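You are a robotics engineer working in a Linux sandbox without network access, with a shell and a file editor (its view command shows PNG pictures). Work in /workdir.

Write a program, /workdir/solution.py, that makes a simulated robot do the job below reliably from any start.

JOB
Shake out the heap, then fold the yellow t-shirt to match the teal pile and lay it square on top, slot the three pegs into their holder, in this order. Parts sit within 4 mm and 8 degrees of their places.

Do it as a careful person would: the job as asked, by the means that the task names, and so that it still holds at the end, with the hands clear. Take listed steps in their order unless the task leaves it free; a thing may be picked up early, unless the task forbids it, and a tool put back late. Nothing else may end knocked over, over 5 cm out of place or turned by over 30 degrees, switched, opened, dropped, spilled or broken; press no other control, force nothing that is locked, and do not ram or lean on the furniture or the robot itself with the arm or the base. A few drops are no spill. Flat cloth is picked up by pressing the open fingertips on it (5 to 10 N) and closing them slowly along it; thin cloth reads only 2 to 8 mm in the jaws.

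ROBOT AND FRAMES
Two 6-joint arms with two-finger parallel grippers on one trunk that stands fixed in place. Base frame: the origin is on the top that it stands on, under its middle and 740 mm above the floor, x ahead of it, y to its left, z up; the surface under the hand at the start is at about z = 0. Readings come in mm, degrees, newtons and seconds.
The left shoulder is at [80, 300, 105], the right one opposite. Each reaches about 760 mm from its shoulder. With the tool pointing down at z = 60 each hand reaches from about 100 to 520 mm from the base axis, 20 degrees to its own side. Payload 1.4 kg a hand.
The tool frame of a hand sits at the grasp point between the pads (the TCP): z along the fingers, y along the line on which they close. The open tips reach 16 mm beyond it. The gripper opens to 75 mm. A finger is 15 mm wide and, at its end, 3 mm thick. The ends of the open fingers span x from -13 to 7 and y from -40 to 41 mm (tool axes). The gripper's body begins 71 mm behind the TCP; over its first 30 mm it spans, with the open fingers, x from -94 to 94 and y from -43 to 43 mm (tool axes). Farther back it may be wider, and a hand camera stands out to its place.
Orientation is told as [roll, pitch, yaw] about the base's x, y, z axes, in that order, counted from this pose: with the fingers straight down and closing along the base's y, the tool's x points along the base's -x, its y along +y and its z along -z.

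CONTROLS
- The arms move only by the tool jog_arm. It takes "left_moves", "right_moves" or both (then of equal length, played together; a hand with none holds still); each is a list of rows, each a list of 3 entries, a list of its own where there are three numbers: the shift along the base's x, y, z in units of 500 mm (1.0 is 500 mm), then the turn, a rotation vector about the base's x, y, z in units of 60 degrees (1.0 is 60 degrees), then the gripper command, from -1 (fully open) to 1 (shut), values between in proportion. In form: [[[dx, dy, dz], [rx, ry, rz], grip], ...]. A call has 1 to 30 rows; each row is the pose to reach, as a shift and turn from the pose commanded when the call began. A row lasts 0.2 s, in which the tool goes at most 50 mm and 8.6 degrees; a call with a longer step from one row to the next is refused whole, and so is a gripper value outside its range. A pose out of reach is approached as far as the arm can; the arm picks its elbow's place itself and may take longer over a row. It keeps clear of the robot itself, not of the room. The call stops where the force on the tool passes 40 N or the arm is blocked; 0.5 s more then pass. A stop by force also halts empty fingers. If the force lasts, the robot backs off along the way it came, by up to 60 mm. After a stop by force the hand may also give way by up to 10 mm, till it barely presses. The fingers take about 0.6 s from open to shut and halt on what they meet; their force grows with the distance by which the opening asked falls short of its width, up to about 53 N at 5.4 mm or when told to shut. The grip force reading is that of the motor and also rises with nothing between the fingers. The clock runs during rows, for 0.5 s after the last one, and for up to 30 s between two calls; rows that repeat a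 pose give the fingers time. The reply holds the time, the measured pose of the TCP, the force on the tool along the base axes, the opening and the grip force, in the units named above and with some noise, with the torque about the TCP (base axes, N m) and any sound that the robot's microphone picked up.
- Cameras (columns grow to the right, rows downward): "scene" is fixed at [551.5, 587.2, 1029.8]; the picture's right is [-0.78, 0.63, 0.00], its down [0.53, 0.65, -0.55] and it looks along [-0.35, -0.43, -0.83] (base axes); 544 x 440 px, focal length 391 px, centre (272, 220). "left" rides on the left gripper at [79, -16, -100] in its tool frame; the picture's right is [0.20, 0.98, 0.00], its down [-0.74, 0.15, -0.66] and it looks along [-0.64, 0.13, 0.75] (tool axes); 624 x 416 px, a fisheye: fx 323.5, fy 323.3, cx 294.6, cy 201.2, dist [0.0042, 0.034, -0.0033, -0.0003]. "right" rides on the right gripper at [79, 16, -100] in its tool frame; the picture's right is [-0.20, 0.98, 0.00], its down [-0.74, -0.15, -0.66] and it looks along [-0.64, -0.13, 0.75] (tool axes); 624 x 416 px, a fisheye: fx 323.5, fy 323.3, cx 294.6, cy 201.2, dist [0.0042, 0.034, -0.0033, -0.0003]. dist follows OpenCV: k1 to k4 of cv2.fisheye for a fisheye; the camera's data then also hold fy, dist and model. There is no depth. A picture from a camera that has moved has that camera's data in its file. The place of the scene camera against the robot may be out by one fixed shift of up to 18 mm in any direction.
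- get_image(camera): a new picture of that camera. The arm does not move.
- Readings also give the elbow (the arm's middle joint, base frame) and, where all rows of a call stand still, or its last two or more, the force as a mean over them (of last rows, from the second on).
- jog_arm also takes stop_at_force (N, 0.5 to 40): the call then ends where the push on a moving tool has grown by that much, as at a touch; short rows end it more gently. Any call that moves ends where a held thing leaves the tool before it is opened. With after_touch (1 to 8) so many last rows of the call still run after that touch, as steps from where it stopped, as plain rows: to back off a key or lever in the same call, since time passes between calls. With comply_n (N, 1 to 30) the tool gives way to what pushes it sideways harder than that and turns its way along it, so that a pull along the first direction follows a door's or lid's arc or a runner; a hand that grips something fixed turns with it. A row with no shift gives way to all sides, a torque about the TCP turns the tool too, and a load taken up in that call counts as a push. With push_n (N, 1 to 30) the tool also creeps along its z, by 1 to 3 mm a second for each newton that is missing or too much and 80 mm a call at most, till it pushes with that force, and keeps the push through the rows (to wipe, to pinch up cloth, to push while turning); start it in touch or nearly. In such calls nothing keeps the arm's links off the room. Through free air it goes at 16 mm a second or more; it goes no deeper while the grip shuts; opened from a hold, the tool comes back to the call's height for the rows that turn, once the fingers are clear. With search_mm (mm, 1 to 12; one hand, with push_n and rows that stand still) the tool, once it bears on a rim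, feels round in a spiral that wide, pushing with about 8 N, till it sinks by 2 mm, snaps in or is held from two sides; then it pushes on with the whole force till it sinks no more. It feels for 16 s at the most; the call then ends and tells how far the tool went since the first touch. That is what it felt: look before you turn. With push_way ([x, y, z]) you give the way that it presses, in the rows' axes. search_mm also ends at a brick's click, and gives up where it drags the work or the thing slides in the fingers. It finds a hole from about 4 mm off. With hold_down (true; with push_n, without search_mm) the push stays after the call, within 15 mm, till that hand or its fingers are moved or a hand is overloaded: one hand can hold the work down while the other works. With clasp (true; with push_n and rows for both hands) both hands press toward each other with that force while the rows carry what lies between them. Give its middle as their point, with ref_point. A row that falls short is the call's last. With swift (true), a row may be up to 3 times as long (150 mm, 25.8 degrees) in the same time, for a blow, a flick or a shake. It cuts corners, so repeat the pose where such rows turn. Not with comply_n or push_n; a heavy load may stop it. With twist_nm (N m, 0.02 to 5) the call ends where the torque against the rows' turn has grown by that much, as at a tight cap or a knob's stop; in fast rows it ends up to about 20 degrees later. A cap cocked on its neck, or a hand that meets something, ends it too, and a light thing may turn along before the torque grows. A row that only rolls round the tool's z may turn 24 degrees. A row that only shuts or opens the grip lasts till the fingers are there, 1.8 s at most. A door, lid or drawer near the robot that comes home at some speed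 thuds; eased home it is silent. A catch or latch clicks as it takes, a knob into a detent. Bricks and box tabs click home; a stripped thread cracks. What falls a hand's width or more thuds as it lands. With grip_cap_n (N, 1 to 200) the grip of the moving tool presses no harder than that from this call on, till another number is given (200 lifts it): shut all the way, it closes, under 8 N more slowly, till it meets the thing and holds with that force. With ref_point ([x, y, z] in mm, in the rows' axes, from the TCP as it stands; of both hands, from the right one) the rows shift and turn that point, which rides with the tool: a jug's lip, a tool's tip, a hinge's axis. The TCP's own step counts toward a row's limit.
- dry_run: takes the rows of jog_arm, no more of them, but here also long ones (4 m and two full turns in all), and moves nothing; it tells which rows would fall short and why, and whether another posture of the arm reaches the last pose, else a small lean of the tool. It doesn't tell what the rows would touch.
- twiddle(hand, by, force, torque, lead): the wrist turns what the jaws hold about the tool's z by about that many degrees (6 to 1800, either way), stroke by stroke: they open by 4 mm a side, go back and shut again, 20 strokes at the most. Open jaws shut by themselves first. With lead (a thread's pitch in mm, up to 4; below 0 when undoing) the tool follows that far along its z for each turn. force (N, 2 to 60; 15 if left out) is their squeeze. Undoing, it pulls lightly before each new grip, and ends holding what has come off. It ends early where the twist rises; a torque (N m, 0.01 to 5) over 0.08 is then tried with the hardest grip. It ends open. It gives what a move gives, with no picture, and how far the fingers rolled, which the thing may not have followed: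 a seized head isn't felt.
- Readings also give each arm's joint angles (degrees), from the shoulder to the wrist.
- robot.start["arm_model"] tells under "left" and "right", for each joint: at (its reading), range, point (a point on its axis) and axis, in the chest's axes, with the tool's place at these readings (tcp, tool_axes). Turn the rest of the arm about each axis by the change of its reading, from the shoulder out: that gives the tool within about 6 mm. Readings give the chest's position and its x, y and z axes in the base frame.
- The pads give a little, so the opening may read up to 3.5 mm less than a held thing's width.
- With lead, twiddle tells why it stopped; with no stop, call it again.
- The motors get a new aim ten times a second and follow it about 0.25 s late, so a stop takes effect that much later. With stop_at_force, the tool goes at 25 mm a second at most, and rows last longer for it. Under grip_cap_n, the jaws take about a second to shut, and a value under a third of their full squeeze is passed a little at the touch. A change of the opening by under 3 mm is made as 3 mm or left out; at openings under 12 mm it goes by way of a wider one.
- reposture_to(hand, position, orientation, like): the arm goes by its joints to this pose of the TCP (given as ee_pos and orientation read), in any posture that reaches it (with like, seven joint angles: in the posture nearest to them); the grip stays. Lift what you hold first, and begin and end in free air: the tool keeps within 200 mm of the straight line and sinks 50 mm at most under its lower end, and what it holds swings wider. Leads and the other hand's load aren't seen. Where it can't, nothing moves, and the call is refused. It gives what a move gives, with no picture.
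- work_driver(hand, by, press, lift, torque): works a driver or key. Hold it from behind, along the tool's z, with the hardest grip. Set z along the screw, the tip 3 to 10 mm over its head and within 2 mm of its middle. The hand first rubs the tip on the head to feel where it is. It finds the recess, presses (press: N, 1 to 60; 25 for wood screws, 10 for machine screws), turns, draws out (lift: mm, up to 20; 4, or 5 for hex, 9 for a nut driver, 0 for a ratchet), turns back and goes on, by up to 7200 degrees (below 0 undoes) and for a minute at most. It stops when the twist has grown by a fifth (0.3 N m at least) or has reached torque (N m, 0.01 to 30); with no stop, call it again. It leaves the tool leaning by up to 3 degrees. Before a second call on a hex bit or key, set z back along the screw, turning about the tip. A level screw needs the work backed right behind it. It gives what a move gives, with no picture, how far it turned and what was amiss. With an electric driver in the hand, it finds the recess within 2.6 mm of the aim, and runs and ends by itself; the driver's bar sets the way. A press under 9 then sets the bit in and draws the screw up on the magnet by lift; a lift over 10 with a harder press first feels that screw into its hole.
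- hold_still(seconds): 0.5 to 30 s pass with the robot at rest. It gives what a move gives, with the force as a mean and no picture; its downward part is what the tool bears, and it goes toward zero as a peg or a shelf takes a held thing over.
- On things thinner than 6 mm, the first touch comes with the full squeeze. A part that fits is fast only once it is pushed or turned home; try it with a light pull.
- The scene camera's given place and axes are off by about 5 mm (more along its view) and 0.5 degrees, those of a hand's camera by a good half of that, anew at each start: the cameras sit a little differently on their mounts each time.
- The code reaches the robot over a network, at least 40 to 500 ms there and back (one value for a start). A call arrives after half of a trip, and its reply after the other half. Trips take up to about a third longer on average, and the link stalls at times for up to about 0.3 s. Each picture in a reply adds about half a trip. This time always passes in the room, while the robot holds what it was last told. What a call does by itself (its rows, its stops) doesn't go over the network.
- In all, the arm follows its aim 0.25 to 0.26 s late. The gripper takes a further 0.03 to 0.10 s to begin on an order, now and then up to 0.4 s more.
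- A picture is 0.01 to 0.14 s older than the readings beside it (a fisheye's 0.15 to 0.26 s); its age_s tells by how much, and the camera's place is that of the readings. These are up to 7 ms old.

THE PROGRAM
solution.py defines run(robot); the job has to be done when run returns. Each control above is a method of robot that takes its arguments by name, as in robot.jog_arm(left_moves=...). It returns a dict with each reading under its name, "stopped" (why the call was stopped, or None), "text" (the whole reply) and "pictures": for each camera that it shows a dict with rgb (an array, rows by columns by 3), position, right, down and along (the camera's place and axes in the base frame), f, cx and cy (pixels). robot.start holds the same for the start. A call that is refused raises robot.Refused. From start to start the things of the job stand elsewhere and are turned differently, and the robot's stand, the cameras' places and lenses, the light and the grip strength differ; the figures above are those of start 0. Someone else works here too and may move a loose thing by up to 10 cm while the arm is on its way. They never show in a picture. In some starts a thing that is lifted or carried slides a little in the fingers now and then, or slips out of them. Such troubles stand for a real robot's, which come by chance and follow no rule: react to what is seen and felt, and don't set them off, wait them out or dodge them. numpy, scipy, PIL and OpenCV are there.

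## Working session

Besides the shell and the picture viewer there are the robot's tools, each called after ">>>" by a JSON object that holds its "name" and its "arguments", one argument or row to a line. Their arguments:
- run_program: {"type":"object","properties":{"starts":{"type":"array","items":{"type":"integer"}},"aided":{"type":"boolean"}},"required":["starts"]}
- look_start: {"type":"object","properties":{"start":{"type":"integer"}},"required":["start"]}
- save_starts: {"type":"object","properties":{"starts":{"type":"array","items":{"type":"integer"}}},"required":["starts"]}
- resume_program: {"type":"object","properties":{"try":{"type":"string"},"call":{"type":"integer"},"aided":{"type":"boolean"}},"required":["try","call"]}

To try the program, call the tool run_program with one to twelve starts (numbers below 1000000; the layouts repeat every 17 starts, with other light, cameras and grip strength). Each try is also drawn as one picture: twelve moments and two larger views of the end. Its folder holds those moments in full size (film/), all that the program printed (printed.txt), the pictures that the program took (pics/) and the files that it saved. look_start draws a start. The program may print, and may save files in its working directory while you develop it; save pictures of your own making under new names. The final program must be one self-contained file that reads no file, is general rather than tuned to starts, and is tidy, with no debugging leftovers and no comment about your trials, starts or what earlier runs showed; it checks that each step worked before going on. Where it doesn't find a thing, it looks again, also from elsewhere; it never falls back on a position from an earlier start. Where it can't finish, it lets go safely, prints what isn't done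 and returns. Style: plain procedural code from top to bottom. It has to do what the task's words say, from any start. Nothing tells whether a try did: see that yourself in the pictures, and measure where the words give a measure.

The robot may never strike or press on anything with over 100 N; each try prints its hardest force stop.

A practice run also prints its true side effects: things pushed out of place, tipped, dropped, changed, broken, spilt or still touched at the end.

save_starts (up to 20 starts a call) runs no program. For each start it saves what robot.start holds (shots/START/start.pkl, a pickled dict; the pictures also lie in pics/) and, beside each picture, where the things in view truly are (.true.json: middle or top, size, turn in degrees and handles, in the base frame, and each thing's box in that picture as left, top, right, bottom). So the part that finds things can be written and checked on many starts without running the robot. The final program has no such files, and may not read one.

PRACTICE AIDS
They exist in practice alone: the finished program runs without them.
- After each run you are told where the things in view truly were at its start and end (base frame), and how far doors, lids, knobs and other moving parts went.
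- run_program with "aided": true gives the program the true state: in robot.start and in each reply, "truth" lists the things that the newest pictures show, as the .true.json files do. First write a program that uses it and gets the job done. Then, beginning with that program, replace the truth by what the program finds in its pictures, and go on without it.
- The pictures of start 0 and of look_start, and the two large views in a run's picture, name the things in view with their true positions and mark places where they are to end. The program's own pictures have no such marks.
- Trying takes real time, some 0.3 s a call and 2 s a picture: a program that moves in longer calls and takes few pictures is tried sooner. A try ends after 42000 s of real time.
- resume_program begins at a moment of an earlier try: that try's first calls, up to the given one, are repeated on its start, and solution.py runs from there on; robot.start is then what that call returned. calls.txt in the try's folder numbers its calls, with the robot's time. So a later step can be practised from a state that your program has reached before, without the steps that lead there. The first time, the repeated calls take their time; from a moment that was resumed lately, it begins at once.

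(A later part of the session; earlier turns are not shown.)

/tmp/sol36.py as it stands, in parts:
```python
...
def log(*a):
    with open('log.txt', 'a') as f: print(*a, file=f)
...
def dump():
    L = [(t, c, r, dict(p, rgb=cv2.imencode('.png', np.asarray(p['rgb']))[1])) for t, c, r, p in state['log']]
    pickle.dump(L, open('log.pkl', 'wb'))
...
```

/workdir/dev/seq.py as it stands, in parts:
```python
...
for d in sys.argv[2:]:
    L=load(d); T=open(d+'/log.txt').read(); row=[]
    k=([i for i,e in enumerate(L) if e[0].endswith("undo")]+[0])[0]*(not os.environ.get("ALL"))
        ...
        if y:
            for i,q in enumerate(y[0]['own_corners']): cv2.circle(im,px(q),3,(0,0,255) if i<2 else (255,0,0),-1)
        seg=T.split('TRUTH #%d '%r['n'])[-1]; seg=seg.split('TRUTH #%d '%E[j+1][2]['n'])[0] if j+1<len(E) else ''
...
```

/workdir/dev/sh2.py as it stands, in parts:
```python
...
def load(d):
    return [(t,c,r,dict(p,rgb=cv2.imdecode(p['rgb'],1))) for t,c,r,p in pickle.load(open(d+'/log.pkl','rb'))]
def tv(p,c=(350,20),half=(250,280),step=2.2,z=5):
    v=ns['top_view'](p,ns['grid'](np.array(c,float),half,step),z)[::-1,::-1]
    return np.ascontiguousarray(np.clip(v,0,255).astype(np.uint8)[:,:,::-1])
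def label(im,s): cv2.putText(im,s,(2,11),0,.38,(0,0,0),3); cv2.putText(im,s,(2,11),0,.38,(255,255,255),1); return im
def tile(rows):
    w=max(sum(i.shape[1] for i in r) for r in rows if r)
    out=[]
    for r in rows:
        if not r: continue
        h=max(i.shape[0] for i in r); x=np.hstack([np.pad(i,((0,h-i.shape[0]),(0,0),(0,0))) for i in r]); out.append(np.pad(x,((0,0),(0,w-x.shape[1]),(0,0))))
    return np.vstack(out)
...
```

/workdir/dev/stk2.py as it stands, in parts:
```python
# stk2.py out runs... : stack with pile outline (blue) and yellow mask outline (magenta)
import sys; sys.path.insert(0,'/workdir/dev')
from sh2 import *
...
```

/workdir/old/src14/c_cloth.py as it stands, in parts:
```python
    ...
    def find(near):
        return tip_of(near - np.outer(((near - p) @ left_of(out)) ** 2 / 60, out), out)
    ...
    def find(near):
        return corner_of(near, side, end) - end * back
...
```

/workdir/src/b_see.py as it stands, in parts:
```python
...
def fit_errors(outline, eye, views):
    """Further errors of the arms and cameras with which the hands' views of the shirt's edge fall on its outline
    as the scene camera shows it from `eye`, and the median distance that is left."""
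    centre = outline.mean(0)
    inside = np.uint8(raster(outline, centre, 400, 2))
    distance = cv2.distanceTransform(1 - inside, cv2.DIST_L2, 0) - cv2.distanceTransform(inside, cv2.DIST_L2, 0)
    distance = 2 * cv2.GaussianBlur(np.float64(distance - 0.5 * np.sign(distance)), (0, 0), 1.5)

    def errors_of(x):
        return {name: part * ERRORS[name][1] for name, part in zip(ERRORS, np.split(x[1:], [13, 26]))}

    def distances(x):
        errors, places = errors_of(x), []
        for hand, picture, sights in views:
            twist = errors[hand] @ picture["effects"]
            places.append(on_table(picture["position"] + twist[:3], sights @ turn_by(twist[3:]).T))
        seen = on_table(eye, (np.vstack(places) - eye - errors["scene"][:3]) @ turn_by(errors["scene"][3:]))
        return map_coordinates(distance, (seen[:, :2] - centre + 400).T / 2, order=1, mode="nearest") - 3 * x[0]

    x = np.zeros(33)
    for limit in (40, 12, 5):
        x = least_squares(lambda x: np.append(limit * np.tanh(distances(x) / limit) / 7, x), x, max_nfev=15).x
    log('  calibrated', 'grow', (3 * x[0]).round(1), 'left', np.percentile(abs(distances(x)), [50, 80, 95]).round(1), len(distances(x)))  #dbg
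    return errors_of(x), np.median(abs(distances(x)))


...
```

```bash
cd /workdir; cat src/e_pegs.py
```

```text
# ---------------------------------------------------------------- pegs and holder

SLOTS = (30.0, 0.0, -30.0)  # places of the slots across the holder
SLOT_FLOOR, RAIL_TOP = 8, 16
GRIP_HEIGHT = 8.5  # of the fingertips over a held peg's underside, so that they stay above the rails
SUNK = 4.9  # a peg that has gone down this far from the rails is in its slot
TABLE_END = 575  # beyond this x the cameras see the room


def greenness(view):
    r, g, b = view[..., 0], view[..., 1], view[..., 2]
    return (g - r - np.maximum(0, b - g + 8)) / (g + 30)


def redness(view):
    r, g, b = view[..., 0], view[..., 1], view[..., 2]
    return (r - g - 2.5 * np.maximum(0, g - b)) / (r + 30) - 0.12


def green(view, step):
    return (greenness(view) > 0.03) & (view[..., 2] - view[..., 0] < 0.8 * (view[..., 1] - view[..., 0]))


def green_block(view, step):
    """Green, without the fringe of the teal pile, and with the slots between the holder's rails filled in."""
    pile = morph(morph(teal(view, step), cv2.MORPH_OPEN, 40 / step), cv2.MORPH_DILATE, 14 / step)
    return morph(green(view, step) & ~pile, cv2.MORPH_CLOSE, 30 / step)


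def red(view, step):
    return (redness(view) > 0.08) & (view[..., 0] > 70)


def pink(view):
    """Red, even where glare has bleached it."""
    r, g, b = view[..., 0], view[..., 1], view[..., 2]
    return r - g - 1.5 * np.maximum(0, g - b) > 6


def holder_shape(hit):
    """How far inside the holder's green parts each line of sight passes; `hit` gives its x and y at a height."""
    levels = [hit(z) for z in (SLOT_FLOOR, RAIL_TOP)]
    outline = np.max([np.minimum(47 - abs(x), 50 - abs(y)) for x, y in levels], 0)
    slots = [np.min([np.minimum(41 - abs(x), 7.8 - abs(y - slot)) for x, y in levels], 0) for slot in SLOTS]
    return np.minimum(outline, -np.max(slots, 0))


def peg_shape(hit, layers=((0.5, 10), (3, 28), (8.5, 38), (14, 28), (16.5, 10))):
    """Likewise for a peg; each layer has a height and tells how far the tapered end reaches there."""
    levels = [(hit(z), length) for z, length in layers]
    return np.max([np.minimum(np.minimum(38 + x, length - x), 6 - abs(y)) for (x, y), length in levels], 0)


def slotted_peg_shape(hit):
    return peg_shape(hit, ((6.5, 36), (8.5, 38), (14, 28), (16.5, 10)))


def placed(frame, places, z):
    """Points for a grid of places at one height in the frame of a pose."""
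    return frame[0] + np.dstack([places, np.full(places.shape[:2], z)]) @ frame[1].T


def fit(picture, colour, shape, guess, half, doubt):
    """Pose of a thing, near a guess, at which its shape covers the pixels of its colour best, and the misfit.

    `doubt` tells how far the guess may be off: shifts and turns along the thing's own axes.
    """
    p, R = guess
    points = placed(guess, grid((0, 0), half, 1), 10)
    view = sample(picture, points)
    strength = colour(view)
    dim = view.max(-1) < 0.42 * np.percentile(view.max(-1), 70)
    glare = (view.min(-1) > 215) | ((view.min(-1) > 150) & (redness(view) > -0.1))
    hidden = (dim & (strength < 0.1)) | glare | (red(view, 1) & (colour is greenness))
    clear = ~morph(hidden, cv2.MORPH_DILATE, 3)
    target = np.clip(0.4 + 5 * strength, 0, 1)
    eye, doubt = np.array(picture["position"], float), np.array(doubt, float)

    def moved(change):
        return p + R @ (change * doubt)[:3], R @ cv2.Rodrigues(np.radians((change * doubt)[3:]))[0]

    def misfit(change, blur, used):
        q, S = moved(change)
        origin, sight = (eye - q) @ S, (points[used] - eye) @ S
        inside = shape(lambda z: (origin[:2] + sight[:, :2] * (z - origin[2]) / sight[:, 2:]).T)
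        wrong = 0.5 + 0.5 * np.tanh(inside / blur) - target[used]
        return np.concatenate([np.tanh(1.5 * wrong) * blur / 1.5, change * 2.5])

    change = np.zeros(6)
    for blur, skip in ((5, 3), (2, 2), (0.8, 1)):
        used = clear & (np.indices(clear.shape) % skip == 0).all(0)
        found = least_squares(misfit, change, args=(blur, used), max_nfev=12)
        change = found.x
    state['fit'] = view, target, clear, np.arctanh(misfit(change, 0.8, np.ones(clear.shape, bool))[:-6].reshape(clear.shape) * 1.5 / .8) / 1.5 + target  #dbg
    return moved(change), (abs(found.fun) > 0.38).sum() / max(1200, target[used].sum())


def combined(a, b):
    """Pose b, given in the frame of pose a."""
    return a[0] + a[1] @ b[0], a[1] @ b[1]


def inverse(a):
    return -a[1].T @ a[0], a[1].T


def level(p, yaw):
    return at(p, SLOT_FLOOR), turn(UP, yaw)


def holder_in(picture, guess=None):
    """The holder's pose in a hand's picture, or None."""
    guesses = [guess] if guess else []
    for points in patches(picture, green_block, np.array(picture["position"]) + [80, 0, 0], 300, 2, (12,)):
        centre, axis, length, width = box_of(points)
        if 60 < min(length, width) and max(length, width) < 135:
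            guesses += [(at(centre, 0), turn(UP, angle(axis) + extra)) for extra in (0, 90, -90)]
    for start in guesses:
        if start[1][0, 0] > -0.1:
            holder, misfit = fit(picture, greenness, holder_shape, start, 64, (10, 10, 10, 3, 3, 6))
            log('  holder', show(holder), 'misfit', round(misfit, 3))  #dbg
            stayed = start is guess and np.linalg.norm(holder[0] - guess[0]) < 8
            if misfit < (0.42 if stayed else 0.2):
                return holder
    return None


def pegs_in(picture, centre, half):
    """Rough poses of the pegs in a picture, by their near ends, since glare may bleach the far ones."""
    found = []
    for points in patches(picture, red, centre, half, 1, (20,)):
        middle, axis, length, width = box_of(points)
        if width > length:
            axis, length, width = left_of(axis) * np.sign(-axis[1]), width, length
        log('  red', middle.round(), round(angle(axis)), round(length), round(width))  #dbg
        if 16 < length < 110 and width < 36 and middle[0] - axis[0] * length / 2 < TABLE_END - 15:
            found.append(level(middle + axis * (40 - length / 2), angle(axis)))
    return found


def seat(holder, slot):
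    return combined(holder, (np.array([0, slot, SLOT_FLOOR]), np.eye(3)))


def peg_in_slot(picture, holder, slot):
    """The pose of the peg that covers a slot, if one does, and whether it lies flat in it."""
    place = seat(holder, slot)
    if pink(sample(picture, placed(place, grid((-15, 0), (18, 5), 1), 14))).mean() < 0.15:
        return None, False
    peg, misfit = fit(picture, redness, slotted_peg_shape, place, (50, 14), (5, 5, 0.3, 0.2, 0.3, 5))
    off = combined(inverse(place), peg)
    aside = abs(off[0][1]) + 38 * abs(off[1][1, 0])
    log('  seated', slot, show(off), 'aside', aside.round(1), 'misfit', round(misfit, 3))  #dbg
    return peg, misfit < 0.25 and abs(off[0][0]) < 6 and aside < 6


def upright(places, yaw):
    """Tool axes with which the right hand reaches these places, its jaws level and closing across `yaw`."""
    return plan({"right": (np.array(places), tool(yaw))}, SAME_SLOPE)[0]["right"]


def find_holder():
    """Roughly where the scene camera shows the holder."""
    for radius in (200, 320):
        park((450, -380), radius)
        for points in patches(look("scene"), green_block, (400, -200), (200, 560), 2, (12,)):
            if all(75 < size < 160 for size in box_of(points)[2:]):
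                return box_of(points)[0]
    raise Setback("the peg holder is not in sight")


def survey_pegs():
    """The holder, its empty slots and the pegs that are not yet in it, seen from aside and above."""
    holder, loose = None, []
    for shift in ((-70, -90), (-70, -170), (-60, 110), (-70, -280), (-150, -60), (-70, -20)):
        place = at(state["holder"] + shift, 105)
        fly({"right": (place, upright([place], 0))}, 105, 0)
        picture = look("right")
        seen = holder_in(picture)
        if seen:
            holder, state["holder"] = seen, seen[0][:2]
            slots = {slot: peg_in_slot(picture, holder, slot) for slot in SLOTS}
            covering = [peg for peg, _ in slots.values() if peg]
            loose = [peg for peg, seated in slots.values() if peg and not seated]
        elif not holder:
            state["holder"] = find_holder()
            continue
        margin = (60, 14) if seen else (70, 45)
        loose += [peg for peg in pegs_in(picture, place, 280)
                  if all(abs(combined(inverse(other), peg)[0][:2] / margin).max() > 1 for other in covering)]
        if loose or len(covering) == len(SLOTS):
            return holder, [slot for slot, (peg, _) in slots.items() if not peg], loose
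    raise Setback("the holder or a peg is not in sight")


def touch_down():
    """Lower the right hand till it bears on something; gives its height."""
    for _ in range(4):
        z = pose("right")[0][2]
        go(shifted(["right"], 0), rest=6, push_n=7, push_way=[0, 0, -1])
        if z - pose("right")[0][2] < 4:
            break
    return pose("right")[0][2]


def holds_peg():
    return state["opening"]["right"] == 0 and reading("right", "grip_width") > 8


def pick_peg(peg, holder, heights):
    """Take a peg by its middle, at the first of these heights over the ground that works; gives its pose in the hand."""
    hand = "right"
    for _ in range(4):
        R = upright([at(peg[0], 8), at(peg[0], 50), at(holder[0], 50)], angle(peg[1][:, 0]))
        fly({hand: (at(peg[0], 55) + 8 * peg[1][:, 0], R)}, 70, 32)
        picture, before = look(hand), peg
        guesses = [peg] + sorted(pegs_in(picture, peg[0], 130), key=lambda other: np.linalg.norm(other[0] - peg[0]))[:1]
        peg, misfit = min((fit(picture, redness, peg_shape, guess, (55, 16), (8, 5, 1, 0.3, 0.5, 8)) for guess in guesses),
                          key=lambda found: found[1])
        log('  peg', show(peg), 'misfit', round(misfit, 3), 'was', show(before))  #dbg
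        if misfit > 0.5:
            raise Setback("the peg is not where it was seen")
        if np.linalg.norm((peg[0] - before[0])[:2]) < 20:
            break
    R = turn(UP, angle(peg[1][:, 0]) - angle(before[1][:, 0])) @ R
    go({hand: (at(peg[0], 36), R)}, rest=1)
    go({hand: (at(peg[0], 14 + sag(R)), R)}, step=24)
    ground = touch_down()
    for height in heights:
        goal = at(peg[0], ground + height), R
        for _ in range(3):
            go({hand: goal}, opening=32)
            if np.linalg.norm((pose(hand)[0] - goal[0]) * (0.5, 0.5, 1)) < 1.3:
                break
        go(shifted([hand], 0), opening=0, rest=3)
        p, axes = pose(hand)
        log('  ground', round(ground, 1), 'delta', round(p[2] - ground, 1))  #dbg
        if holds_peg():
            return combined(inverse((p, axes)), (at(p, ground), axes_from(np.cross(axes[:, 1], UP), -axes[:, 2])))
        go(shifted([hand], 0), opening=32, rest=2)
    raise Setback("the fingers missed the peg")


def end_gap(picture, holder, y):
    """How far behind the holder's near edge a peg begins that rests on the rails at y."""
    peg = redness(sample(picture, placed(holder, grid((-27, y), (25, 3), 0.25), RAIL_TOP)))
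    wall = greenness(sample(picture, placed(holder, grid((-27, y), (25, 8), 0.25), SLOT_FLOOR)))
    return (np.argmax(peg.mean(1) > 0) - np.argmax(wall.mean(1) > 0)) / 4


def see_held_peg(grasp, holder, slot, height=None):
    """The newest estimates of the peg's pose in the hand and of the holder's pose, from the hand's camera.

    `height` tells how far the peg is over the floor of the slot, if that is known.
    """
    picture = look("right")
    if not holds_peg():
        raise Setback("the peg slipped from the fingers")
    holder = holder_in(picture, holder)
    if not holder:
        raise Setback("the holder is not where it was seen")
    p, R = combined(pose("right"), grasp)
    if height:
        eye = np.array(picture["position"], float)
        p = eye + (p - eye) * (seat(holder, slot)[0][2] + height - eye[2]) / (p[2] - eye[2])
    peg, misfit = fit(picture, redness, peg_shape, (p, R), (55, 14), (6, 3, 0.2, 0.1, 0.3, 0.2))
    grasp = combined(inverse(pose("right")), peg)
    if height:
        x, y = combined(inverse(holder), peg)[0][:2]
        log('  gap', round(x, 1), end_gap(picture, holder, y) - 9.3)  #dbg
        holder = combined(holder, (np.array([np.clip(x + 9.3 - end_gap(picture, holder, y), -3, 10), 0, 0]), np.eye(3)))
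    log('  held', height, *map(np.round, peg_offset(grasp, holder, slot), (1, 1)), 'misfit', round(misfit, 3), 'grasp', grasp[0].round(1))  #dbg
    return grasp, holder


def peg_offset(grasp, holder, slot):
    """The held peg's shift and turn from its seat."""
    p, R = combined(inverse(seat(holder, slot)), combined(pose("right"), grasp))
    return p, angle(R[:, 0])


def rest_on_rail(grasp, holder, slot, side):
    """Set the peg on the rail to one side of its slot, where the camera shows its offset without parallax."""
    hand = "right"

    def over_rail(z):
        (p, R), (off, twist) = pose(hand), peg_offset(grasp, holder, slot)
        return {hand: (at(p + holder[1] @ ([2, 7 * side, 0] - off * [1, 1, 0]), z), turn(UP, -twist) @ R)}

    p, R = pose(hand)
    clear = max(p[2] + 15, SLOT_FLOOR + GRIP_HEIGHT + sag(R) + 30)
    go({hand: (at(p, clear), R)}, step=20)
    for _ in range(4):
        go(over_rail(clear), step=30)
        grasp, holder = see_held_peg(grasp, holder, slot)
        if np.linalg.norm(over_rail(clear)[hand][0] - pose(hand)[0]) < 6:
            break
    go(over_rail(pose(hand)[0][2] - np.clip(peg_offset(grasp, holder, slot)[0][2] - 10, 8, 20)), step=12)
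    touch_down()
    return see_held_peg(grasp, holder, slot, RAIL_TOP - SLOT_FLOOR)


def corner_first(grasp, holder, slot, side):
    """Dip a near corner of the peg into the slot, slide it to the slot's side and set the peg upright there;
    tells whether it has sunk to the floor."""
    hand = "right"
    (p, R), twist = pose(hand), peg_offset(grasp, holder, slot)[1]
    origin, axes = seat(holder, slot)
    corner = combined(combined((p, R), grasp), (np.array([-38, 6.5 * side, 0]), np.eye(3)))[0]

    def tipped(x, y, rise, roll=18, pitch=4):
        swing = turn(axes[:, 0], -side * roll) @ turn(axes[:, 1], -pitch) @ turn(UP, -twist)
        place = at(origin + axes @ [x - 38, side * y, RAIL_TOP - SLOT_FLOOR], corner[2] + rise)
        return {hand: (place + swing @ (p - corner), swing @ R)}

    go(shifted([hand], UP * 12), tipped(4.5, 1, 10), step=8)
    go(tipped(1.5, 4, 2), step=5)
    rise = touch_down() - tipped(1.5, 4, 0)[hand][0][2]
    push = {"step": 3, "rest": 3, "push_n": 4, "push_way": [0, 0, -1]}
    go(tipped(0, 4, rise), tipped(0, 18, rise, pitch=0), tipped(0, 15, rise, 0, 0), wait=1, **push)
    if 1.5 < p[2] - pose(hand)[0][2] < SUNK:
        log('  half sunk', round(p[2] - pose(hand)[0][2], 1), 'at', peg_offset(grasp, holder, slot)[0].round(1))  #dbg
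        go(shifted([hand], -7 * np.sign(peg_offset(grasp, holder, slot)[0][0] + 1) * axes[:, 0]), **push)
    log('  SANK', round(p[2] - pose(hand)[0][2], 1), 'at', peg_offset(grasp, holder, slot)[0].round(1))  #dbg
    return p[2] - pose(hand)[0][2] > SUNK


def insert_peg(grasp, holder, slot):
    for _ in range(4):
        side = state["side"] = -state["side"]
        grasp, holder = rest_on_rail(grasp, holder, slot, -side)
        if corner_first(grasp, holder, slot, side):
            go(shifted(["right"], -side * 4 * holder[1][:, 1]))
            return release_peg()
    raise Setback("the peg does not go into its slot")


def release_peg():
    go(shifted(["right"], 0), opening=26, rest=2)
    go(shifted(["right"], -pose("right")[1][:, 2] * 45), step=20)


def set_down(place):
    """Lay the held peg down; one that is held on its side is rolled upright."""
    hand = "right"
    p, R = pose(hand)
    rolled = turn(np.cross(R[:, 1], UP), -62 if reading(hand, "grip_width") > 14.5 else 0) @ R
    go({hand: (at(p, 60), R)}, {hand: (at(place, 60), R)}, {hand: (at(place, 60), rolled)}, step=30)
    go({hand: (at(place, 22), rolled)}, step=20)
    touch_down()
    release_peg()


def slot_pegs():
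    """Put the loose pegs into the empty slots until all three are seen to sit in them.

    A peg that lies on the holder or on its side is first laid down properly beside the holder.
    """
    state.update(holder=find_holder(), side=1)
    for _ in range(8):
        holder, empty, loose = survey_pegs()
        if not loose:
            return
        peg, *others = sorted(loose, key=lambda other: np.linalg.norm(other[0] - holder[0]))
        on_holder = abs(combined(inverse(holder), peg)[0][:2]).max() < 52
        free = next(p for p in (holder[0] + holder[1] @ [-25, y, 0] for y in range(100, 500, 50))
                    if all(np.linalg.norm(other[0] - p) > 48 for other in others))
        try:
            grasp = pick_peg(peg, holder, (1.5,) if on_holder else (GRIP_HEIGHT, 1.5))
            if np.linalg.norm(grasp[0]) < 4.5 or reading("right", "grip_width") > 14.5 or not empty:
                set_down(free)
            else:
                insert_peg(grasp, holder, max(empty, key=lambda s: np.linalg.norm(seat(holder, s)[0] - peg[0])))
        except TROUBLE as setback:
            print("Trying again, as", setback)
            log('SETBACK', setback)  #dbg
            if holds_peg():
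                set_down(free)
            else:
                release_peg()
    raise Setback("not all pegs are in the holder")
```

```bash
cd /workdir; cat > /tmp/h4.py <<'EOF'
import sys,glob; sys.path.insert(0,'/workdir/dev')
from sh2 import *
g=ns; H=[]
for d in sorted(glob.glob('runs/03[2-8]_*')):
    if not os.path.exists(d+'/log.pkl'): continue
    T=open(d+'/log.txt').read()
    if 'span ' not in T: continue
    n=int(re.findall(r'\n#(\d+)',T[:T.find('refine')])[-1]); raw=[e for e in pickle.load(open(d+'/log.pkl','rb')) if e[2]['n']<=n]
    top=[e for e in raw if e[1]=='left' and e[2]['left_ee_pos'][2]>150]
    sc=[e for e in raw if e[1]=='scene']
    if not top or not raw[0][2].get('truth'): continue
    tr=[k for k in raw[0][2]['truth'] if 'yellow' in k['name']][0]; p=dict(top[-1][3],rgb=cv2.imdecode(top[-1][3]['rgb'],1))
    H.append((d[5:8]+'_'+d.split('start')[1],p,np.array(tr['own_corners'])[:,:2],np.array(tr['centre'][:2]),dict(sc[-1][3],rgb=cv2.imdecode(sc[-1][3]['rgb'],1))))
pickle.dump(H,open('/tmp/H2.pkl','wb')); print(len(H))
EOF
python /tmp/h4.py
cat > /tmp/h5.py <<'EOF'
import sys; sys.path.insert(0,'/workdir/dev')
from sh2 import *
g=ns; H=pickle.load(open('/tmp/H2.pkl','rb')); ims=[]
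def closed(k):
    return lambda view,step: g['morph'](g['yellow'](view,step),cv2.MORPH_CLOSE,k/step)
for name,p,cuffs,c,sc in H:
    out=[]; Ps=[]
    for col in (g['yellow'],closed(12),closed(24)):
        P=g['footprint'](p,col,c,320,1.5,(1,6)); e=sorted(g['farthest_pair'](P),key=lambda p:-p[1]); out.append((round(g['angle'](e[0]-e[1])),round(np.linalg.norm(e[0]-e[1])))); Ps.append((P,e))
    print(name,out)
    if len(set(o[0]//4 for o in out))>1 or not 120<out[0][0]<136:
        im=tv(p,c,(190,190),1.5,4)
        for (P,e),col,r in zip(Ps,((0,0,255),(0,255,0),(255,0,0)),(3,6,9)):
            for q in e: cv2.circle(im,tuple(int(v) for v in (253-(q-c+190)/1.5)[::-1]),r,col,1)
        m=g['raster'](Ps[1][0],c,190,1.5)[::-1,::-1]; im[g['morph'](m,cv2.MORPH_GRADIENT,2)[:im.shape[0],:im.shape[1]]&m[:im.shape[0],:im.shape[1]]]=(0,160,0)
        ims.append(label(im,'%s %s'%(name[1:],[o[0] for o in out])))
cv2.imwrite('/tmp/a.png',tile([ims[i:i+6] for i in range(0,len(ims),6)])); print(len(ims))
EOF
python /tmp/h5.py
```

```text
51
032_0 [(128, 233), (128, 233), (128, 233)]
032_1 [(126, 240), (126, 240), (126, 240)]
032_11 [(126, 230), (126, 230), (126, 230)]
032_12 [(129, 234), (129, 234), (129, 234)]
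032_13 [(125, 237), (125, 237), (125, 237)]
032_14 [(128, 239), (128, 239), (128, 239)]
032_2 [(114, 232), (114, 232), (114, 232)]
032_3 [(131, 241), (131, 241), (131, 241)]
032_4 [(123, 228), (123, 228), (123, 228)]
032_5 [(127, 238), (127, 238), (127, 238)]
032_9 [(128, 232), (128, 232), (128, 232)]
033_0 [(128, 233), (128, 233), (128, 233)]
033_1 [(126, 240), (126, 240), (126, 240)]
033_10 [(124, 226), (124, 226), (124, 226)]
033_11 [(125, 230), (125, 230), (125, 230)]
033_15 [(124, 235), (124, 235), (124, 235)]
033_2 [(115, 232), (115, 232), (115, 232)]
033_3 [(131, 241), (131, 241), (131, 241)]
033_4 [(125, 228), (125, 228), (125, 228)]
033_6 [(110, 216), (126, 232), (126, 232)]
033_7 [(128, 235), (128, 235), (128, 235)]
033_8 [(128, 240), (128, 240), (128, 240)]
033_9 [(126, 232), (126, 232), (126, 232)]
034_14 [(127, 240), (127, 240), (127, 240)]
034_2 [(114, 230), (114, 230), (114, 230)]
034_25 [(127, 234), (127, 234), (127, 234)]
034_32 [(126, 232), (126, 232), (126, 232)]
035_46 [(126, 236), (126, 236), (126, 236)]
035_47 [(128, 241), (128, 241), (128, 241)]
035_50 [(129, 242), (129, 242), (129, 242)]
035_51 [(128, 236), (128, 236), (128, 236)]
035_54 [(130, 245), (130, 245), (130, 245)]
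035_57 [(127, 230), (127, 230), (127, 230)]
035_58 [(127, 238), (127, 238), (127, 238)]
035_59 [(129, 242), (129, 242), (129, 242)]
035_60 [(141, 229), (141, 229), (141, 229)]
035_61 [(128, 234), (128, 234), (126, 234)]
035_62 [(126, 233), (126, 233), (126, 233)]
035_65 [(128, 243), (128, 243), (128, 243)]
038_68 [(128, 235), (128, 235), (128, 235)]
038_70 [(112, 225), (126, 240), (126, 240)]
038_71 [(132, 239), (132, 239), (132, 239)]
038_73 [(128, 241), (128, 241), (128, 241)]
038_75 [(111, 220), (128, 236), (128, 236)]
038_76 [(128, 239), (128, 239), (128, 239)]
038_77 [(144, 220), (144, 220), (144, 220)]
038_79 [(125, 230), (125, 230), (125, 230)]
038_80 [(129, 246), (129, 246), (129, 246)]
038_81 [(128, 243), (128, 243), (128, 243)]
038_82 [(126, 239), (126, 239), (127, 239)]
038_83 [(125, 233), (125, 233), (125, 233)]
9
```

View /tmp/a.png

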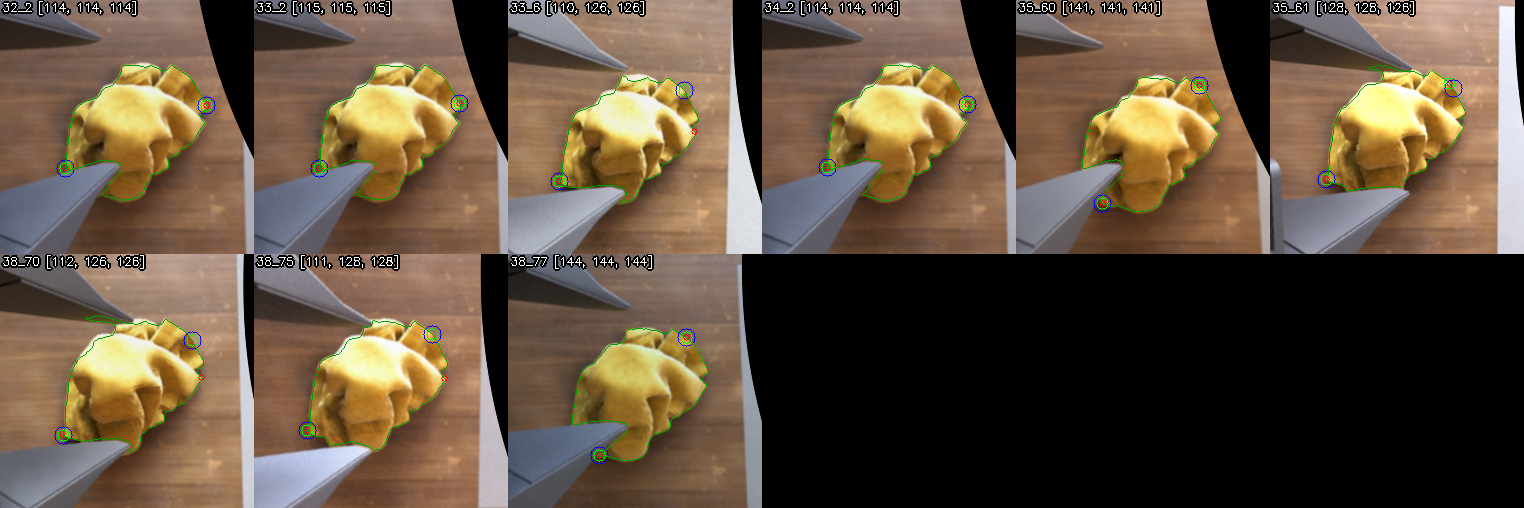

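```bash
cd /workdir; for d in runs/03[5-8]_*; do [ -f $d/log.txt ] || continue; grep -q "STACK" $d/log.txt || continue; echo "== $d"; grep -E "pile hand|cuff [0-9]|edges|  half |FOLD|STACK|FAULT|  stack " $d/log.txt | sed -E 's/np.float64//g; s/array//g; s/ +/ /g' | awk '/pile hand/{if(p++)next} {print}' | cut -c1-190 | head -12; done
```

```text
== runs/035_start46
 pile hand [ 263.92 -333.3 ] [1. 0.05] 219.33 181.37
 cuff 287.0 216.0
 edges left [74, 74, 71, 82, 82, 83, 82]
 cuff 337.0 239.0
 edges right [88, 88, 88, 86, 80, 83, 82]
 edges left [64, 67, 67, 79, 80, 81, 78]
 half aside -15.0 span 108.0 length 444.0 line 200.0
 FOLD [219. 32.] 7.9 214.0 188.0 larger [-6. 6.] out [3. 5. 9. 1.] fill 0.88 collar 1.11 17.0
 stack {'left': (([251., 97.]), ([ 326., -259.]), 7.1), 'right': (([265., -10.]), ([ 322., -371.]), 4.5)} span 108.0 hang 137 aside 4.0
 STACK beyond [-5. -4. -4. 2.] turn 2.0 teal []
 FOLD [ 276. -326.] 5.0 218.0 177.0 larger [-0. -2.] out [ 3. 2. 11. 2.] fill 0.9 collar 1.61 34.0
 FAULT 1.36
== runs/035_start47
 pile hand [ 290. -484.] [1. 0.] 220.0 180.0
 cuff 316.0 215.0
 edges left [90, 93, 96, 98, 98, 95, 95]
 cuff 316.0 209.0
 edges right [80, 81, 80, 72, 70, 69, 71]
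 edges left [86, 89, 93, 94, 94, 95, 94]
 half aside -10.0 span 100.0 length 461.0 line 212.0
 FOLD [226. 4.] 3.0 223.0 175.0 larger [ 3. -5.] out [ 3. 2. 11. 1.] fill 0.91 collar 1.15 1.0
 stack {'left': (([280., 53.]), ([ 339., -450.]), 6.8), 'right': (([281., -55.]), ([ 328., -562.]), 6.5)} span 107.0 hang 156 aside -9.0
 STACK beyond [ 14. 2. -11. -2.] turn 1.0 teal []
 FOLD [ 284. -495.] 0.9 229.0 182.0 larger [9. 2.] out [ 2. 1. 10. 3.] fill 0.9 collar 3.09 -3.0
 FAULT 0.83
== runs/035_start50
 pile hand [ 257.14 -459.06] [0.98 0.2 ] 220.4 181.6
 cuff 307.0 222.0
 edges left [89, 90, 89, 89, 86, 85, 82]
 cuff 328.0 203.0
 edges right [84, 85, 88, 81, 77, 76, 69]
 edges left [84, 86, 88, 89, 89, 92, 89]
 half aside -8.0 span 99.0 length 442.0 line 203.0
 FOLD [211. -5.] -0.0 224.0 182.0 larger [4. 0.] out [ 0. 0. 13. 4.] fill 0.91 collar 1.39 -1.0
 stack {'left': (([277., 52.]), ([ 328., -375.]), 6.5), 'right': (([266., -57.]), ([ 335., -489.]), 5.3)} span 110.0 hang 162 aside 1.0
 STACK beyond [10. 7. -8. 1.] turn 0.0 teal []
 FOLD [ 274. -441.] 8.7 221.0 193.0 larger [ 6. 15.] out [3. 4. 9. 8.] fill 0.88 collar 1.84 4.0
 FAULT 0.66
== runs/035_start51
 pile hand [ 276.62 -359.97] [1. 0.04] 217.8 179.41
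 cuff 356.0 190.0
 edges left [78, 75, 81, 88, 87, 87, 83]
 cuff 329.0 231.0
 edges right [79, 79, 78, 79, 76, 75, 75]
 edges left [78, 76, 83, 88, 92, 94, 88]
 half aside -8.0 span 113.0 length 436.0 line 200.0
 FOLD [193. 17.] 11.0 221.0 190.0 larger [ 3. 11.] out [ 5. 3. 10. 1.] fill 0.88 collar 0.88 9.0
 stack {'left': (([227., 75.]), ([ 323., -311.]), 5.2), 'right': (([229., -27.]), ([ 316., -417.]), 6.3)} span 102.0 hang 136 aside -2.0
 STACK beyond [-4. -6. 1. 12.] turn 0.0 teal []
 FOLD [ 276. -374.] 2.8 220.0 190.0 larger [-0. 11.] out [3. 2. 8. 5.] fill 0.88 collar 1.29 15.0
 FAULT 0.6
== runs/035_start54
 pile hand [ 288.12 -494.16] [1. 0.04] 214.22 173.89
 cuff 346.0 189.0
 edges left [83, 88, 86, 88, 86, 83, 80]
 cuff 291.0 249.0
 edges right [59, 63, 65, 67, 74, 81, 66]
 edges left [79, 84, 84, 88, 86, 81, 72]
 half aside 6.0 span 92.0 length 439.0 line 205.0
 FOLD [161. -34.] 1.0 215.0 178.0 larger [1. 4.] out [ 3. 2. 16. 1.] fill 0.86 collar 0.92 -15.0
 stack {'left': (([205., 14.]), ([ 325., -455.]), 6.9), 'right': (([207., -83.]), ([ 314., -556.]), 4.5)} span 96.0 hang 143 aside -2.0
 STACK beyond [ 3. 7. 19. 9.] turn 0.0 teal []
 FOLD [ 266. -504.] 0.0 236.0 194.0 larger [22. 20.] out [8. 2. 2. 2.] fill 0.87 collar 0.81 -3.0
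 FAULT 0.74
== runs/035_start57
 pile hand [ 269.98 -462.62] [ 1. -0.06] 215.56 178.16
 cuff 358.0 193.0
 edges left [83, 88, 89, 92, 88, 86, 80]
 cuff 330.0 239.0
 edges right [79, 81, 80, 78, 78, 85, 82]
 edges left [78, 83, 88, 92, 90, 90, 80]
 half aside 3.0 span 104.0 length 443.0 line 203.0
 FOLD [218. -2.] -2.5 226.0 184.0 larger [10. 6.] out [ 1. 3. 11. 1.] fill 0.91 collar 1.12 -15.0
 stack {'left': (([275., 56.]), ([ 361., -419.]), 6.5), 'right': (([267., -38.]), ([ 346., -517.]), 8.0)} span 94.0 hang 155 aside 12.0
 STACK beyond [-3. 7. 1. -7.] turn 2.0 teal []
 FOLD [ 290. -468.] -0.0 216.0 182.0 larger [-0. 3.] out [0. 4. 9. 2.] fill 0.91 collar 1.63 -9.0
 FAULT 0.63
== runs/035_start59
 pile hand [ 264.89 -476.48] [1. 0.09] 223.18 182.41
 cuff 343.0 191.0
 edges left [87, 93, 93, 92, 88, 83, 74]
 cuff 304.0 226.0
 edges right [72, 74, 70, 73, 78, 85, 86]
 edges left [84, 89, 89, 89, 86, 81, 71]
 half aside 8.0 span 95.0 length 441.0 line 204.0
 FOLD [210. 5.] 6.3 216.0 176.0 larger [-7. -7.] out [3. 2. 5. 1.] fill 0.93 collar 1.11 9.0
 stack {'left': (([238., 64.]), ([ 314., -414.]), 5.1), 'right': (([248., -32.]), ([ 314., -516.]), 6.8)} span 97.0 hang 132 aside 6.0
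 STACK beyond [-23. -2. 17. 1.] turn -0.0 teal [[ 21. -7. -214. -7.]]
 FOLD [ 253. -481.] 5.7 219.0 183.0 larger [-2. 2.] out [ 2. 1. 11. 5.] fill 0.9 collar 1.71 13.0
 FAULT 1.45
== runs/035_start60
 pile hand [ 283.76 -443.28] [ 1. -0.08] 214.42 175.89
 cuff 380.0 177.0
 edges left [82, 86, 84, 86, 84, 89, 89]
 cuff 323.0 207.0
 edges right [78, 78, 78, 75, 72, 70, 62]
 edges left [78, 85, 87, 93, 98, 105, 106]
 half aside -14.0 span 108.0 length 440.0 line 199.0
 FOLD [202. -2.] -0.0 230.0 198.0 larger [16. 22.] out [2. 4. 4. 4.] fill 0.9 collar 1.13 -21.0
 stack {'left': (([254., 42.]), ([ 344., -409.]), 4.8), 'right': (([256., -64.]), ([ 326., -518.]), 6.2)} span 106.0 hang 158 aside -8.0
 STACK beyond [11. -8. 3. 16.] turn 1.0 teal []
 FOLD [ 281. -462.] -2.7 226.0 203.0 larger [10. 26.] out [ 2. 15. 4. 8.] fill 0.84 collar 1.25 -11.0
 FAULT 0.99
== runs/035_start61
 pile hand [ 267. -484.] [ 1. -0.] 220.0 182.0
 cuff 350.0 185.0
 edges left [79, 86, 89, 85, 89, 87, 83]
 cuff 323.0 224.0
 edges right [89, 92, 91, 86, 85, 85, 87]
 edges left [73, 80, 84, 85, 87, 86, 80]
 half aside -3.0 span 110.0 length 443.0 line 201.0
 FOLD [210. -3.] 1.8 222.0 186.0 larger [2. 4.] out [ 3. 1. 14. 3.] fill 0.9 collar 0.78 8.0
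 stack {'left': (([258., 61.]), ([ 340., -424.]), 7.0), 'right': (([249., -50.]), ([ 329., -540.]), 4.9)} span 112.0 hang 145 aside 4.0
 STACK beyond [-1. 9. 1. 1.] turn 4.0 teal []
 FOLD [ 284. -480.] 4.4 219.0 193.0 larger [ 1. 15.] out [2. 4. 8. 3.] fill 0.91 collar 1.4 7.0
 FAULT 0.55
== runs/035_start62
 pile hand [ 276.42 -459.49] [0.98 0.18] 217.88 180.14
 cuff 339.0 236.0
 edges left [93, 95, 95, 94, 92, 91, 89]
 cuff 352.0 191.0
 edges right [78, 83, 90, 83, 79, 77, 72]
 edges left [90, 93, 94, 96, 99, 102, 102]
 half aside -10.0 span 125.0 length 446.0 line 202.0
 FOLD [190. -11.] -1.2 227.0 196.0 larger [ 9. 16.] out [1. 3. 9. 2.] fill 0.92 collar 2.39 -9.0
 stack {'left': (([244., 40.]), ([ 321., -393.]), 6.5), 'right': (([243., -75.]), ([ 330., -512.]), 6.5)} span 115.0 hang 157 aside -5.0
 STACK beyond [10. 4. -7. 13.] turn -1.0 teal []
 FOLD [ 274. -460.] 8.9 223.0 200.0 larger [ 4. 21.] out [2. 4. 8. 2.] fill 0.91 collar 3.33 -6.0
 FAULT 0.64
== runs/035_start65
 pile hand [ 284. -360.] [ 1. -0.] 218.0 178.0
 cuff 332.0 218.0
 edges left [94, 95, 96, 91, 90, 87, 82]
 cuff 370.0 186.0
 edges right [82, 81, 83, 83, 82, 85, 82]
 edges left [84, 87, 90, 88, 88, 86, 78]
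 half aside 2.0 span 86.0 length 457.0 line 209.0
 FOLD [186. -7.] 1.5 223.0 186.0 larger [5. 8.] out [3. 3. 8. 2.] fill 0.9 collar 1.32 6.0
 stack {'left': (([237., 64.]), ([ 320., -291.]), 6.2), 'right': (([233., -54.]), ([ 317., -414.]), 5.3)} span 118.0 hang 151 aside 9.0
 STACK beyond [-4. 5. 7. 3.] turn 3.0 teal []
 FOLD [ 257. -368.] 6.3 229.0 196.0 larger [11. 15.] out [ 2. 2. 13. 9.] fill 0.87 collar 1.73 36.0
 FAULT 1.44
== runs/038_start68
 pile hand [ 274.97 -360.32] [1. 0.05] 215.74 177.11
 cuff 314.0 189.0
 edges left [89, 93, 102, 105, 101, 100, 92]
 cuff 339.0 229.0
 edges right [80, 76, 76, 75, 70, 67, 64]
 edges left [87, 90, 99, 101, 101, 102, 94]
 half aside -9.0 span 110.0 length 443.0 line 199.0
 FOLD [233. 36.] 8.2 214.0 186.0 larger [-2. 9.] out [3. 2. 5. 1.] fill 0.9 collar 1.26 -7.0
 stack {'left': (([261., 106.]), ([ 320., -297.]), 5.2), 'right': (([284., -8.]), ([ 312., -418.]), 5.4)} span 116.0 hang 138 aside 5.0
 STACK beyond [-11. 4. 9. 3.] turn -1.0 teal []
 FOLD [ 259. -364.] -0.0 224.0 188.0 larger [ 8. 10.] out [ 6. 2. 15. 6.] fill 0.87 collar 1.74 6.0
 FAULT 0.99
== runs/038_start71
 pile hand [ 279.9 -492.71] [1. 0.04] 226.22 184.51
 cuff 335.0 188.0
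 edges left [93, 98, 102, 103, 99, 95, 91]
 cuff 350.0 229.0
 edges right [86, 87, 87, 84, 83, 85, 85]
 edges left [88, 93, 96, 100, 101, 97, 91]
 half aside 7.0 span 125.0 length 456.0 line 207.0
 FOLD [206. 3.] 1.2 228.0 197.0 larger [ 2. 13.] out [3. 3. 6. 1.] fill 0.92 collar 1.18 -7.0
 stack {'left': (([261., 63.]), ([ 332., -438.]), 5.0), 'right': (([257., -62.]), ([ 321., -567.]), 6.5)} span 125.0 hang 157 aside -3.0
 STACK beyond [ 9. 10. 2. 8.] turn 1.0 teal []
 FOLD [ 272. -498.] 1.4 236.0 200.0 larger [14. 20.] out [3. 2. 9. 3.] fill 0.9 collar 1.54 3.0
 FAULT 0.62
== runs/038_start73
 pile hand [ 281.11 -480.68] [ 1. -0.02] 214.78 176.28
 cuff 370.0 187.0
 edges left [91, 90, 89, 89, 86, 84, 80]
 cuff 327.0 231.0
 edges right [79, 80, 84, 76, 76, 89, 88]
 edges left [87, 88, 89, 92, 92, 90, 85]
 half aside 2.0 span 107.0 length 446.0 line 206.0
 FOLD [207. -3.] -1.1 228.0 181.0 larger [14. 5.] out [ 2. 1. 13. 4.] fill 0.89 collar 1.63 -6.0
 stack {'left': (([258., 55.]), ([ 345., -426.]), 5.3), 'right': (([256., -52.]), ([ 334., -538.]), 6.6)} span 107.0 hang 154 aside 2.0
 STACK beyond [ 4. -4. -2. 6.] turn -2.0 teal []
 FOLD [ 286. -490.] -2.3 222.0 186.0 larger [ 6. 10.] out [ 3. 3. 11. 4.] fill 0.88 collar 2.43 -10.0
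 FAULT 0.74
== runs/038_start75
 pile hand [ 292.24 -506.32] [ 1. -0.06] 220.44 179.08
 cuff 364.0 195.0
 edges left [89, 89, 86, 84, 79, 77, 71]
 cuff 345.0 223.0
 edges right [81, 82, 83, 81, 80, 81, 81]
 edges left [81, 82, 83, 83, 80, 79, 73]
 half aside 2.0 span 98.0 length 448.0 line 205.0
 FOLD [209. -19.] 2.0 234.0 183.0 larger [14. 4.] out [ 3. 1. 12. 2.] fill 0.9 collar 1.57 -2.0
 stack {'left': (([255., 37.]), ([ 329., -453.]), 5.9), 'right': (([257., -62.]), ([ 316., -556.]), 6.3)} span 99.0 hang 154 aside 2.0
 STACK beyond [-6. 8. -2. 4.] turn 7.0 teal []
 FOLD [ 264. -501.] 5.4 219.0 198.0 larger [ 1. 18.] out [ 2. 7. 12. 4.] fill 0.86 collar 1.74 16.0
 FAULT 0.83
== runs/038_start76
 pile hand [ 264.66 -473.28] [1. 0.09] 220.34 181.46
 cuff 339.0 255.0
 edges left [94, 96, 98, 99, 97, 97, 94]
 cuff 307.0 202.0
 edges right [85, 83, 82, 78, 75, 77, 79]
 edges left [81, 87, 94, 96, 95, 93, 93]
 half aside -6.0 span 122.0 length 457.0 line 209.0
 FOLD [201. 4.] -3.9 221.0 181.0 larger [ 0. -1.] out [2. 1. 8. 1.] fill 0.91 collar 2.31 18.0
 stack {'left': (([248., 48.]), ([ 324., -410.]), 4.8), 'right': (([235., -53.]), ([ 326., -517.]), 4.8)} span 103.0 hang 142 aside -6.0
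 STACK beyond [-16. 4. 10. 2.] turn -3.0 teal []
 FOLD [ 264. -469.] 4.2 216.0 198.0 larger [-5. 17.] out [ 3. 2. 9. 11.] fill 0.87 collar 2.57 29.0
 FAULT 1.09
== runs/038_start77
 pile hand [ 286.7 -441.29] [ 1. -0.07] 214.31 176.12
 cuff 332.0 185.0
 edges left [80, 80, 78, 75, 69, 67, 66]
 cuff 343.0 200.0
 edges right [81, 79, 81, 75, 70, 68, 64]
 edges left [75, 77, 79, 76, 78, 80, 80]
 half aside -0.0 span 106.0 length 436.0 line 200.0
 FOLD [208. -18.] -5.4 232.0 166.0 larger [ 18. -10.] out [ 1. 2. 11. 2.] fill 0.92 collar 0.78 10.0
 stack {'left': (([264., 14.]), ([ 344., -417.]), 5.1), 'right': (([253., -80.]), ([ 329., -515.]), 6.0)} span 95.0 hang 158 aside -13.0
 STACK beyond [ 14. -21. -1. 10.] turn -0.0 teal [[ -21. 21. -11. -166.]]
 FOLD [ 283. -465.] -2.9 233.0 167.0 larger [ 17. -10.] out [1. 3. 9. 1.] fill 0.91 collar 1.15 7.0
 FAULT 1.38
== runs/038_start79
 pile hand [ 275.94 -453.64] [0.99 0.17] 215.99 175.78
 cuff 333.0 200.0
 edges left [89, 92, 89, 89, 89, 86, 85]
 cuff 318.0 208.0
 edges right [75, 80, 83, 81, 81, 82, 77]
 edges left [85, 90, 89, 89, 91, 88, 87]
 half aside -1.0 span 113.0 length 438.0 line 199.0
 FOLD [192. -34.] 2.9 220.0 195.0 larger [ 4. 19.] out [ 1. 1. 12. 2.] fill 0.9 collar 1.66 -6.0
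 stack {'left': (([242., 32.]), ([ 316., -386.]), 6.4), 'right': (([253., -71.]), ([ 322., -495.]), 7.0)} span 105.0 hang 156 aside 6.0
 STACK beyond [ 4. 14. 1. 5.] turn 3.0 teal []
 FOLD [ 260. -451.] 12.7 220.0 203.0 larger [ 4. 26.] out [2. 6. 8. 5.] fill 0.89 collar 2.58 -3.0
 FAULT 0.87
== runs/038_start80
 pile hand [ 264.63 -330.06] [1. 0.04] 217.56 178.51
 cuff 299.0 191.0
 edges left [87, 84, 82, 79, 76, 71, 68]
 cuff 326.0 232.0
 edges right [81, 80, 78, 75, 76, 82, 80]
 edges left [81, 79, 81, 79, 75, 70, 64]
 half aside -3.0 span 103.0 length 436.0 line 200.0
 FOLD [228. 33.] 8.9 223.0 172.0 larger [ 5. -7.] out [ 1. 1. 12. 2.] fill 0.91 collar 0.99 8.0
 stack {'left': (([260., 77.]), ([ 331., -282.]), 6.6), 'right': (([281., -3.]), ([ 323., -370.]), 6.6)} span 84.0 hang 144 aside -4.0
 STACK beyond [ 4. -21. 3. 4.] turn -4.0 teal []
 FOLD [ 281. -331.] -1.9 232.0 176.0 larger [16. -1.] out [ 5. 14. 9. 1.] fill 0.83 collar 1.36 13.0
 FAULT 1.38
== runs/038_start81
 pile hand [ 291.28 -489.19] [1. 0.] 218.0 176.0
 cuff 304.0 195.0
 edges left [79, 83, 88, 93, 94, 91, 94]
 cuff 290.0 201.0
 edges right [82, 81, 82, 73, 68, 75, 88]
 edges left [76, 79, 86, 91, 90, 89, 90]
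 half aside -4.0 span 119.0 length 451.0 line 204.0
 FOLD [212. -10.] 4.4 219.0 183.0 larger [1. 7.] out [2. 6. 6. 2.] fill 0.88 collar 1.41 1.0
 stack {'left': (([263., 44.]), ([ 324., -436.]), 6.2), 'right': (([254., -57.]), ([ 313., -542.]), 6.2)} span 102.0 hang 147 aside 5.0
 STACK beyond [ 2. 5. -6. -7.] turn 2.0 teal []
 FOLD [ 269. -493.] 2.3 220.0 193.0 larger [ 4. 15.] out [ 6. 5. 11. 14.] fill 0.83 collar 1.58 -3.0
 FAULT 1.12
== runs/038_start83
 pile hand [ 275.63 -489.68] [1. 0.] 218.0 180.0
 cuff 322.0 237.0
 edges left [82, 84, 88, 87, 83, 86, 88]
 cuff 305.0 202.0
 edges right [83, 83, 86, 83, 81, 87, 86]
 edges left [71, 77, 82, 84, 81, 84, 86]
 half aside -0.0 span 111.0 length 440.0 line 204.0
 FOLD [220. 4.] -6.3 219.0 183.0 larger [1. 3.] out [ 1. 3. 11. 3.] fill 0.9 collar 0.81 2.0
 stack {'left': (([276., 45.]), ([ 354., -442.]), 6.1), 'right': (([261., -56.]), ([ 343., -549.]), 5.0)} span 103.0 hang 148 aside -6.0
 STACK beyond [ 6. 6. -7. -1.] turn 1.0 teal []
 FOLD [ 298. -487.] 1.2 217.0 189.0 larger [ 1. 11.] out [1. 5. 8. 5.] fill 0.9 collar 1.41 1.0
 FAULT 0.61
```

```bash
cd /workdir; for d in runs/038_*; do echo "$d: $(grep -E 'SHAKEN|WAY lay|SETBACK|REDO|FAILED' $d/log.txt | sed -E 's/ *SHAKEN //; s/ *WAY //; s/SETBACK.*/SB/; s/FAILED.*/FAILED/' | tr '\n' ',')"; done; python dev/seq.py /tmp/a.png runs/038_start70 runs/038_start71 runs/038_start82; python -c "
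import cv2; print(cv2.imread('/tmp/a.png').shape)"
```

```text
runs/038_start68: ends 487,lay,lay,cuffs 414,lay,cuffs 429,lay,REDO,ends 459,hem 254,lay,cuffs 420,lay,
runs/038_start70: ends 421,ends 480,hem 426,hem 472,hem 435,hem 490,hem 396,hem 489,hem 386,hem 483,hem 384,hem 486,hem 375,hem 489,hem 395,hem 492,hem 416,hem 478,lay,ends 485,hem 388,
runs/038_start71: ends 488,lay,lay,SB,REDO,ends 439,ends 476,SB,ends 495,hem 386,hem 489,hem 468,hem 445,
runs/038_start73: ends 450,lay,lay,REDO,ends 435,ends 495,hem 330,lay,cuffs 474,lay,
runs/038_start75: ends 490,hem 401,hem 362,SB,ends 477,lay,lay,lay,lay,SB,
runs/038_start76: ends 486,lay,FAILED,ends 433,ends 490,hem 381,hem 337,ends 487,hem 395,hem 347,lay,cuffs 463,lay,cuffs 465,lay,
runs/038_start77: ends 414,ends 482,lay,lay,cuffs 479,lay,FAILED,ends 472,hem 270,lay,cuffs 496,lay,FAILED,
runs/038_start79: ends 481,lay,lay,REDO,ends 407,ends 490,hem 410,hem 340,lay,cuffs 374,lay,cuffs 413,lay,
runs/038_start80: ends 480,lay,FAILED,ends 476,SB,ends 487,hem 322,lay,cuffs 490,lay,lay,SB,lay,SB,ends 486,hem 276,ends 466,
runs/038_start81: ends 492,lay,FAILED,ends 419,ends 491,hem 400,hem 332,lay,cuffs 470,lay,
runs/038_start82: ends 489,lay,lay,SB,lay,SB,ends 492,hem 437,lay,SB,ends 493,hem 378,SB,ends 496,hem 429,lay,cuffs 423,ends 489,hem 330,ends 487,lay,
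runs/038_start83: ends 489,lay,REDO,ends 437,ends 434,ends 484,hem 293,lay,cuffs 426,lay,
(2180, 1932, 3)
```

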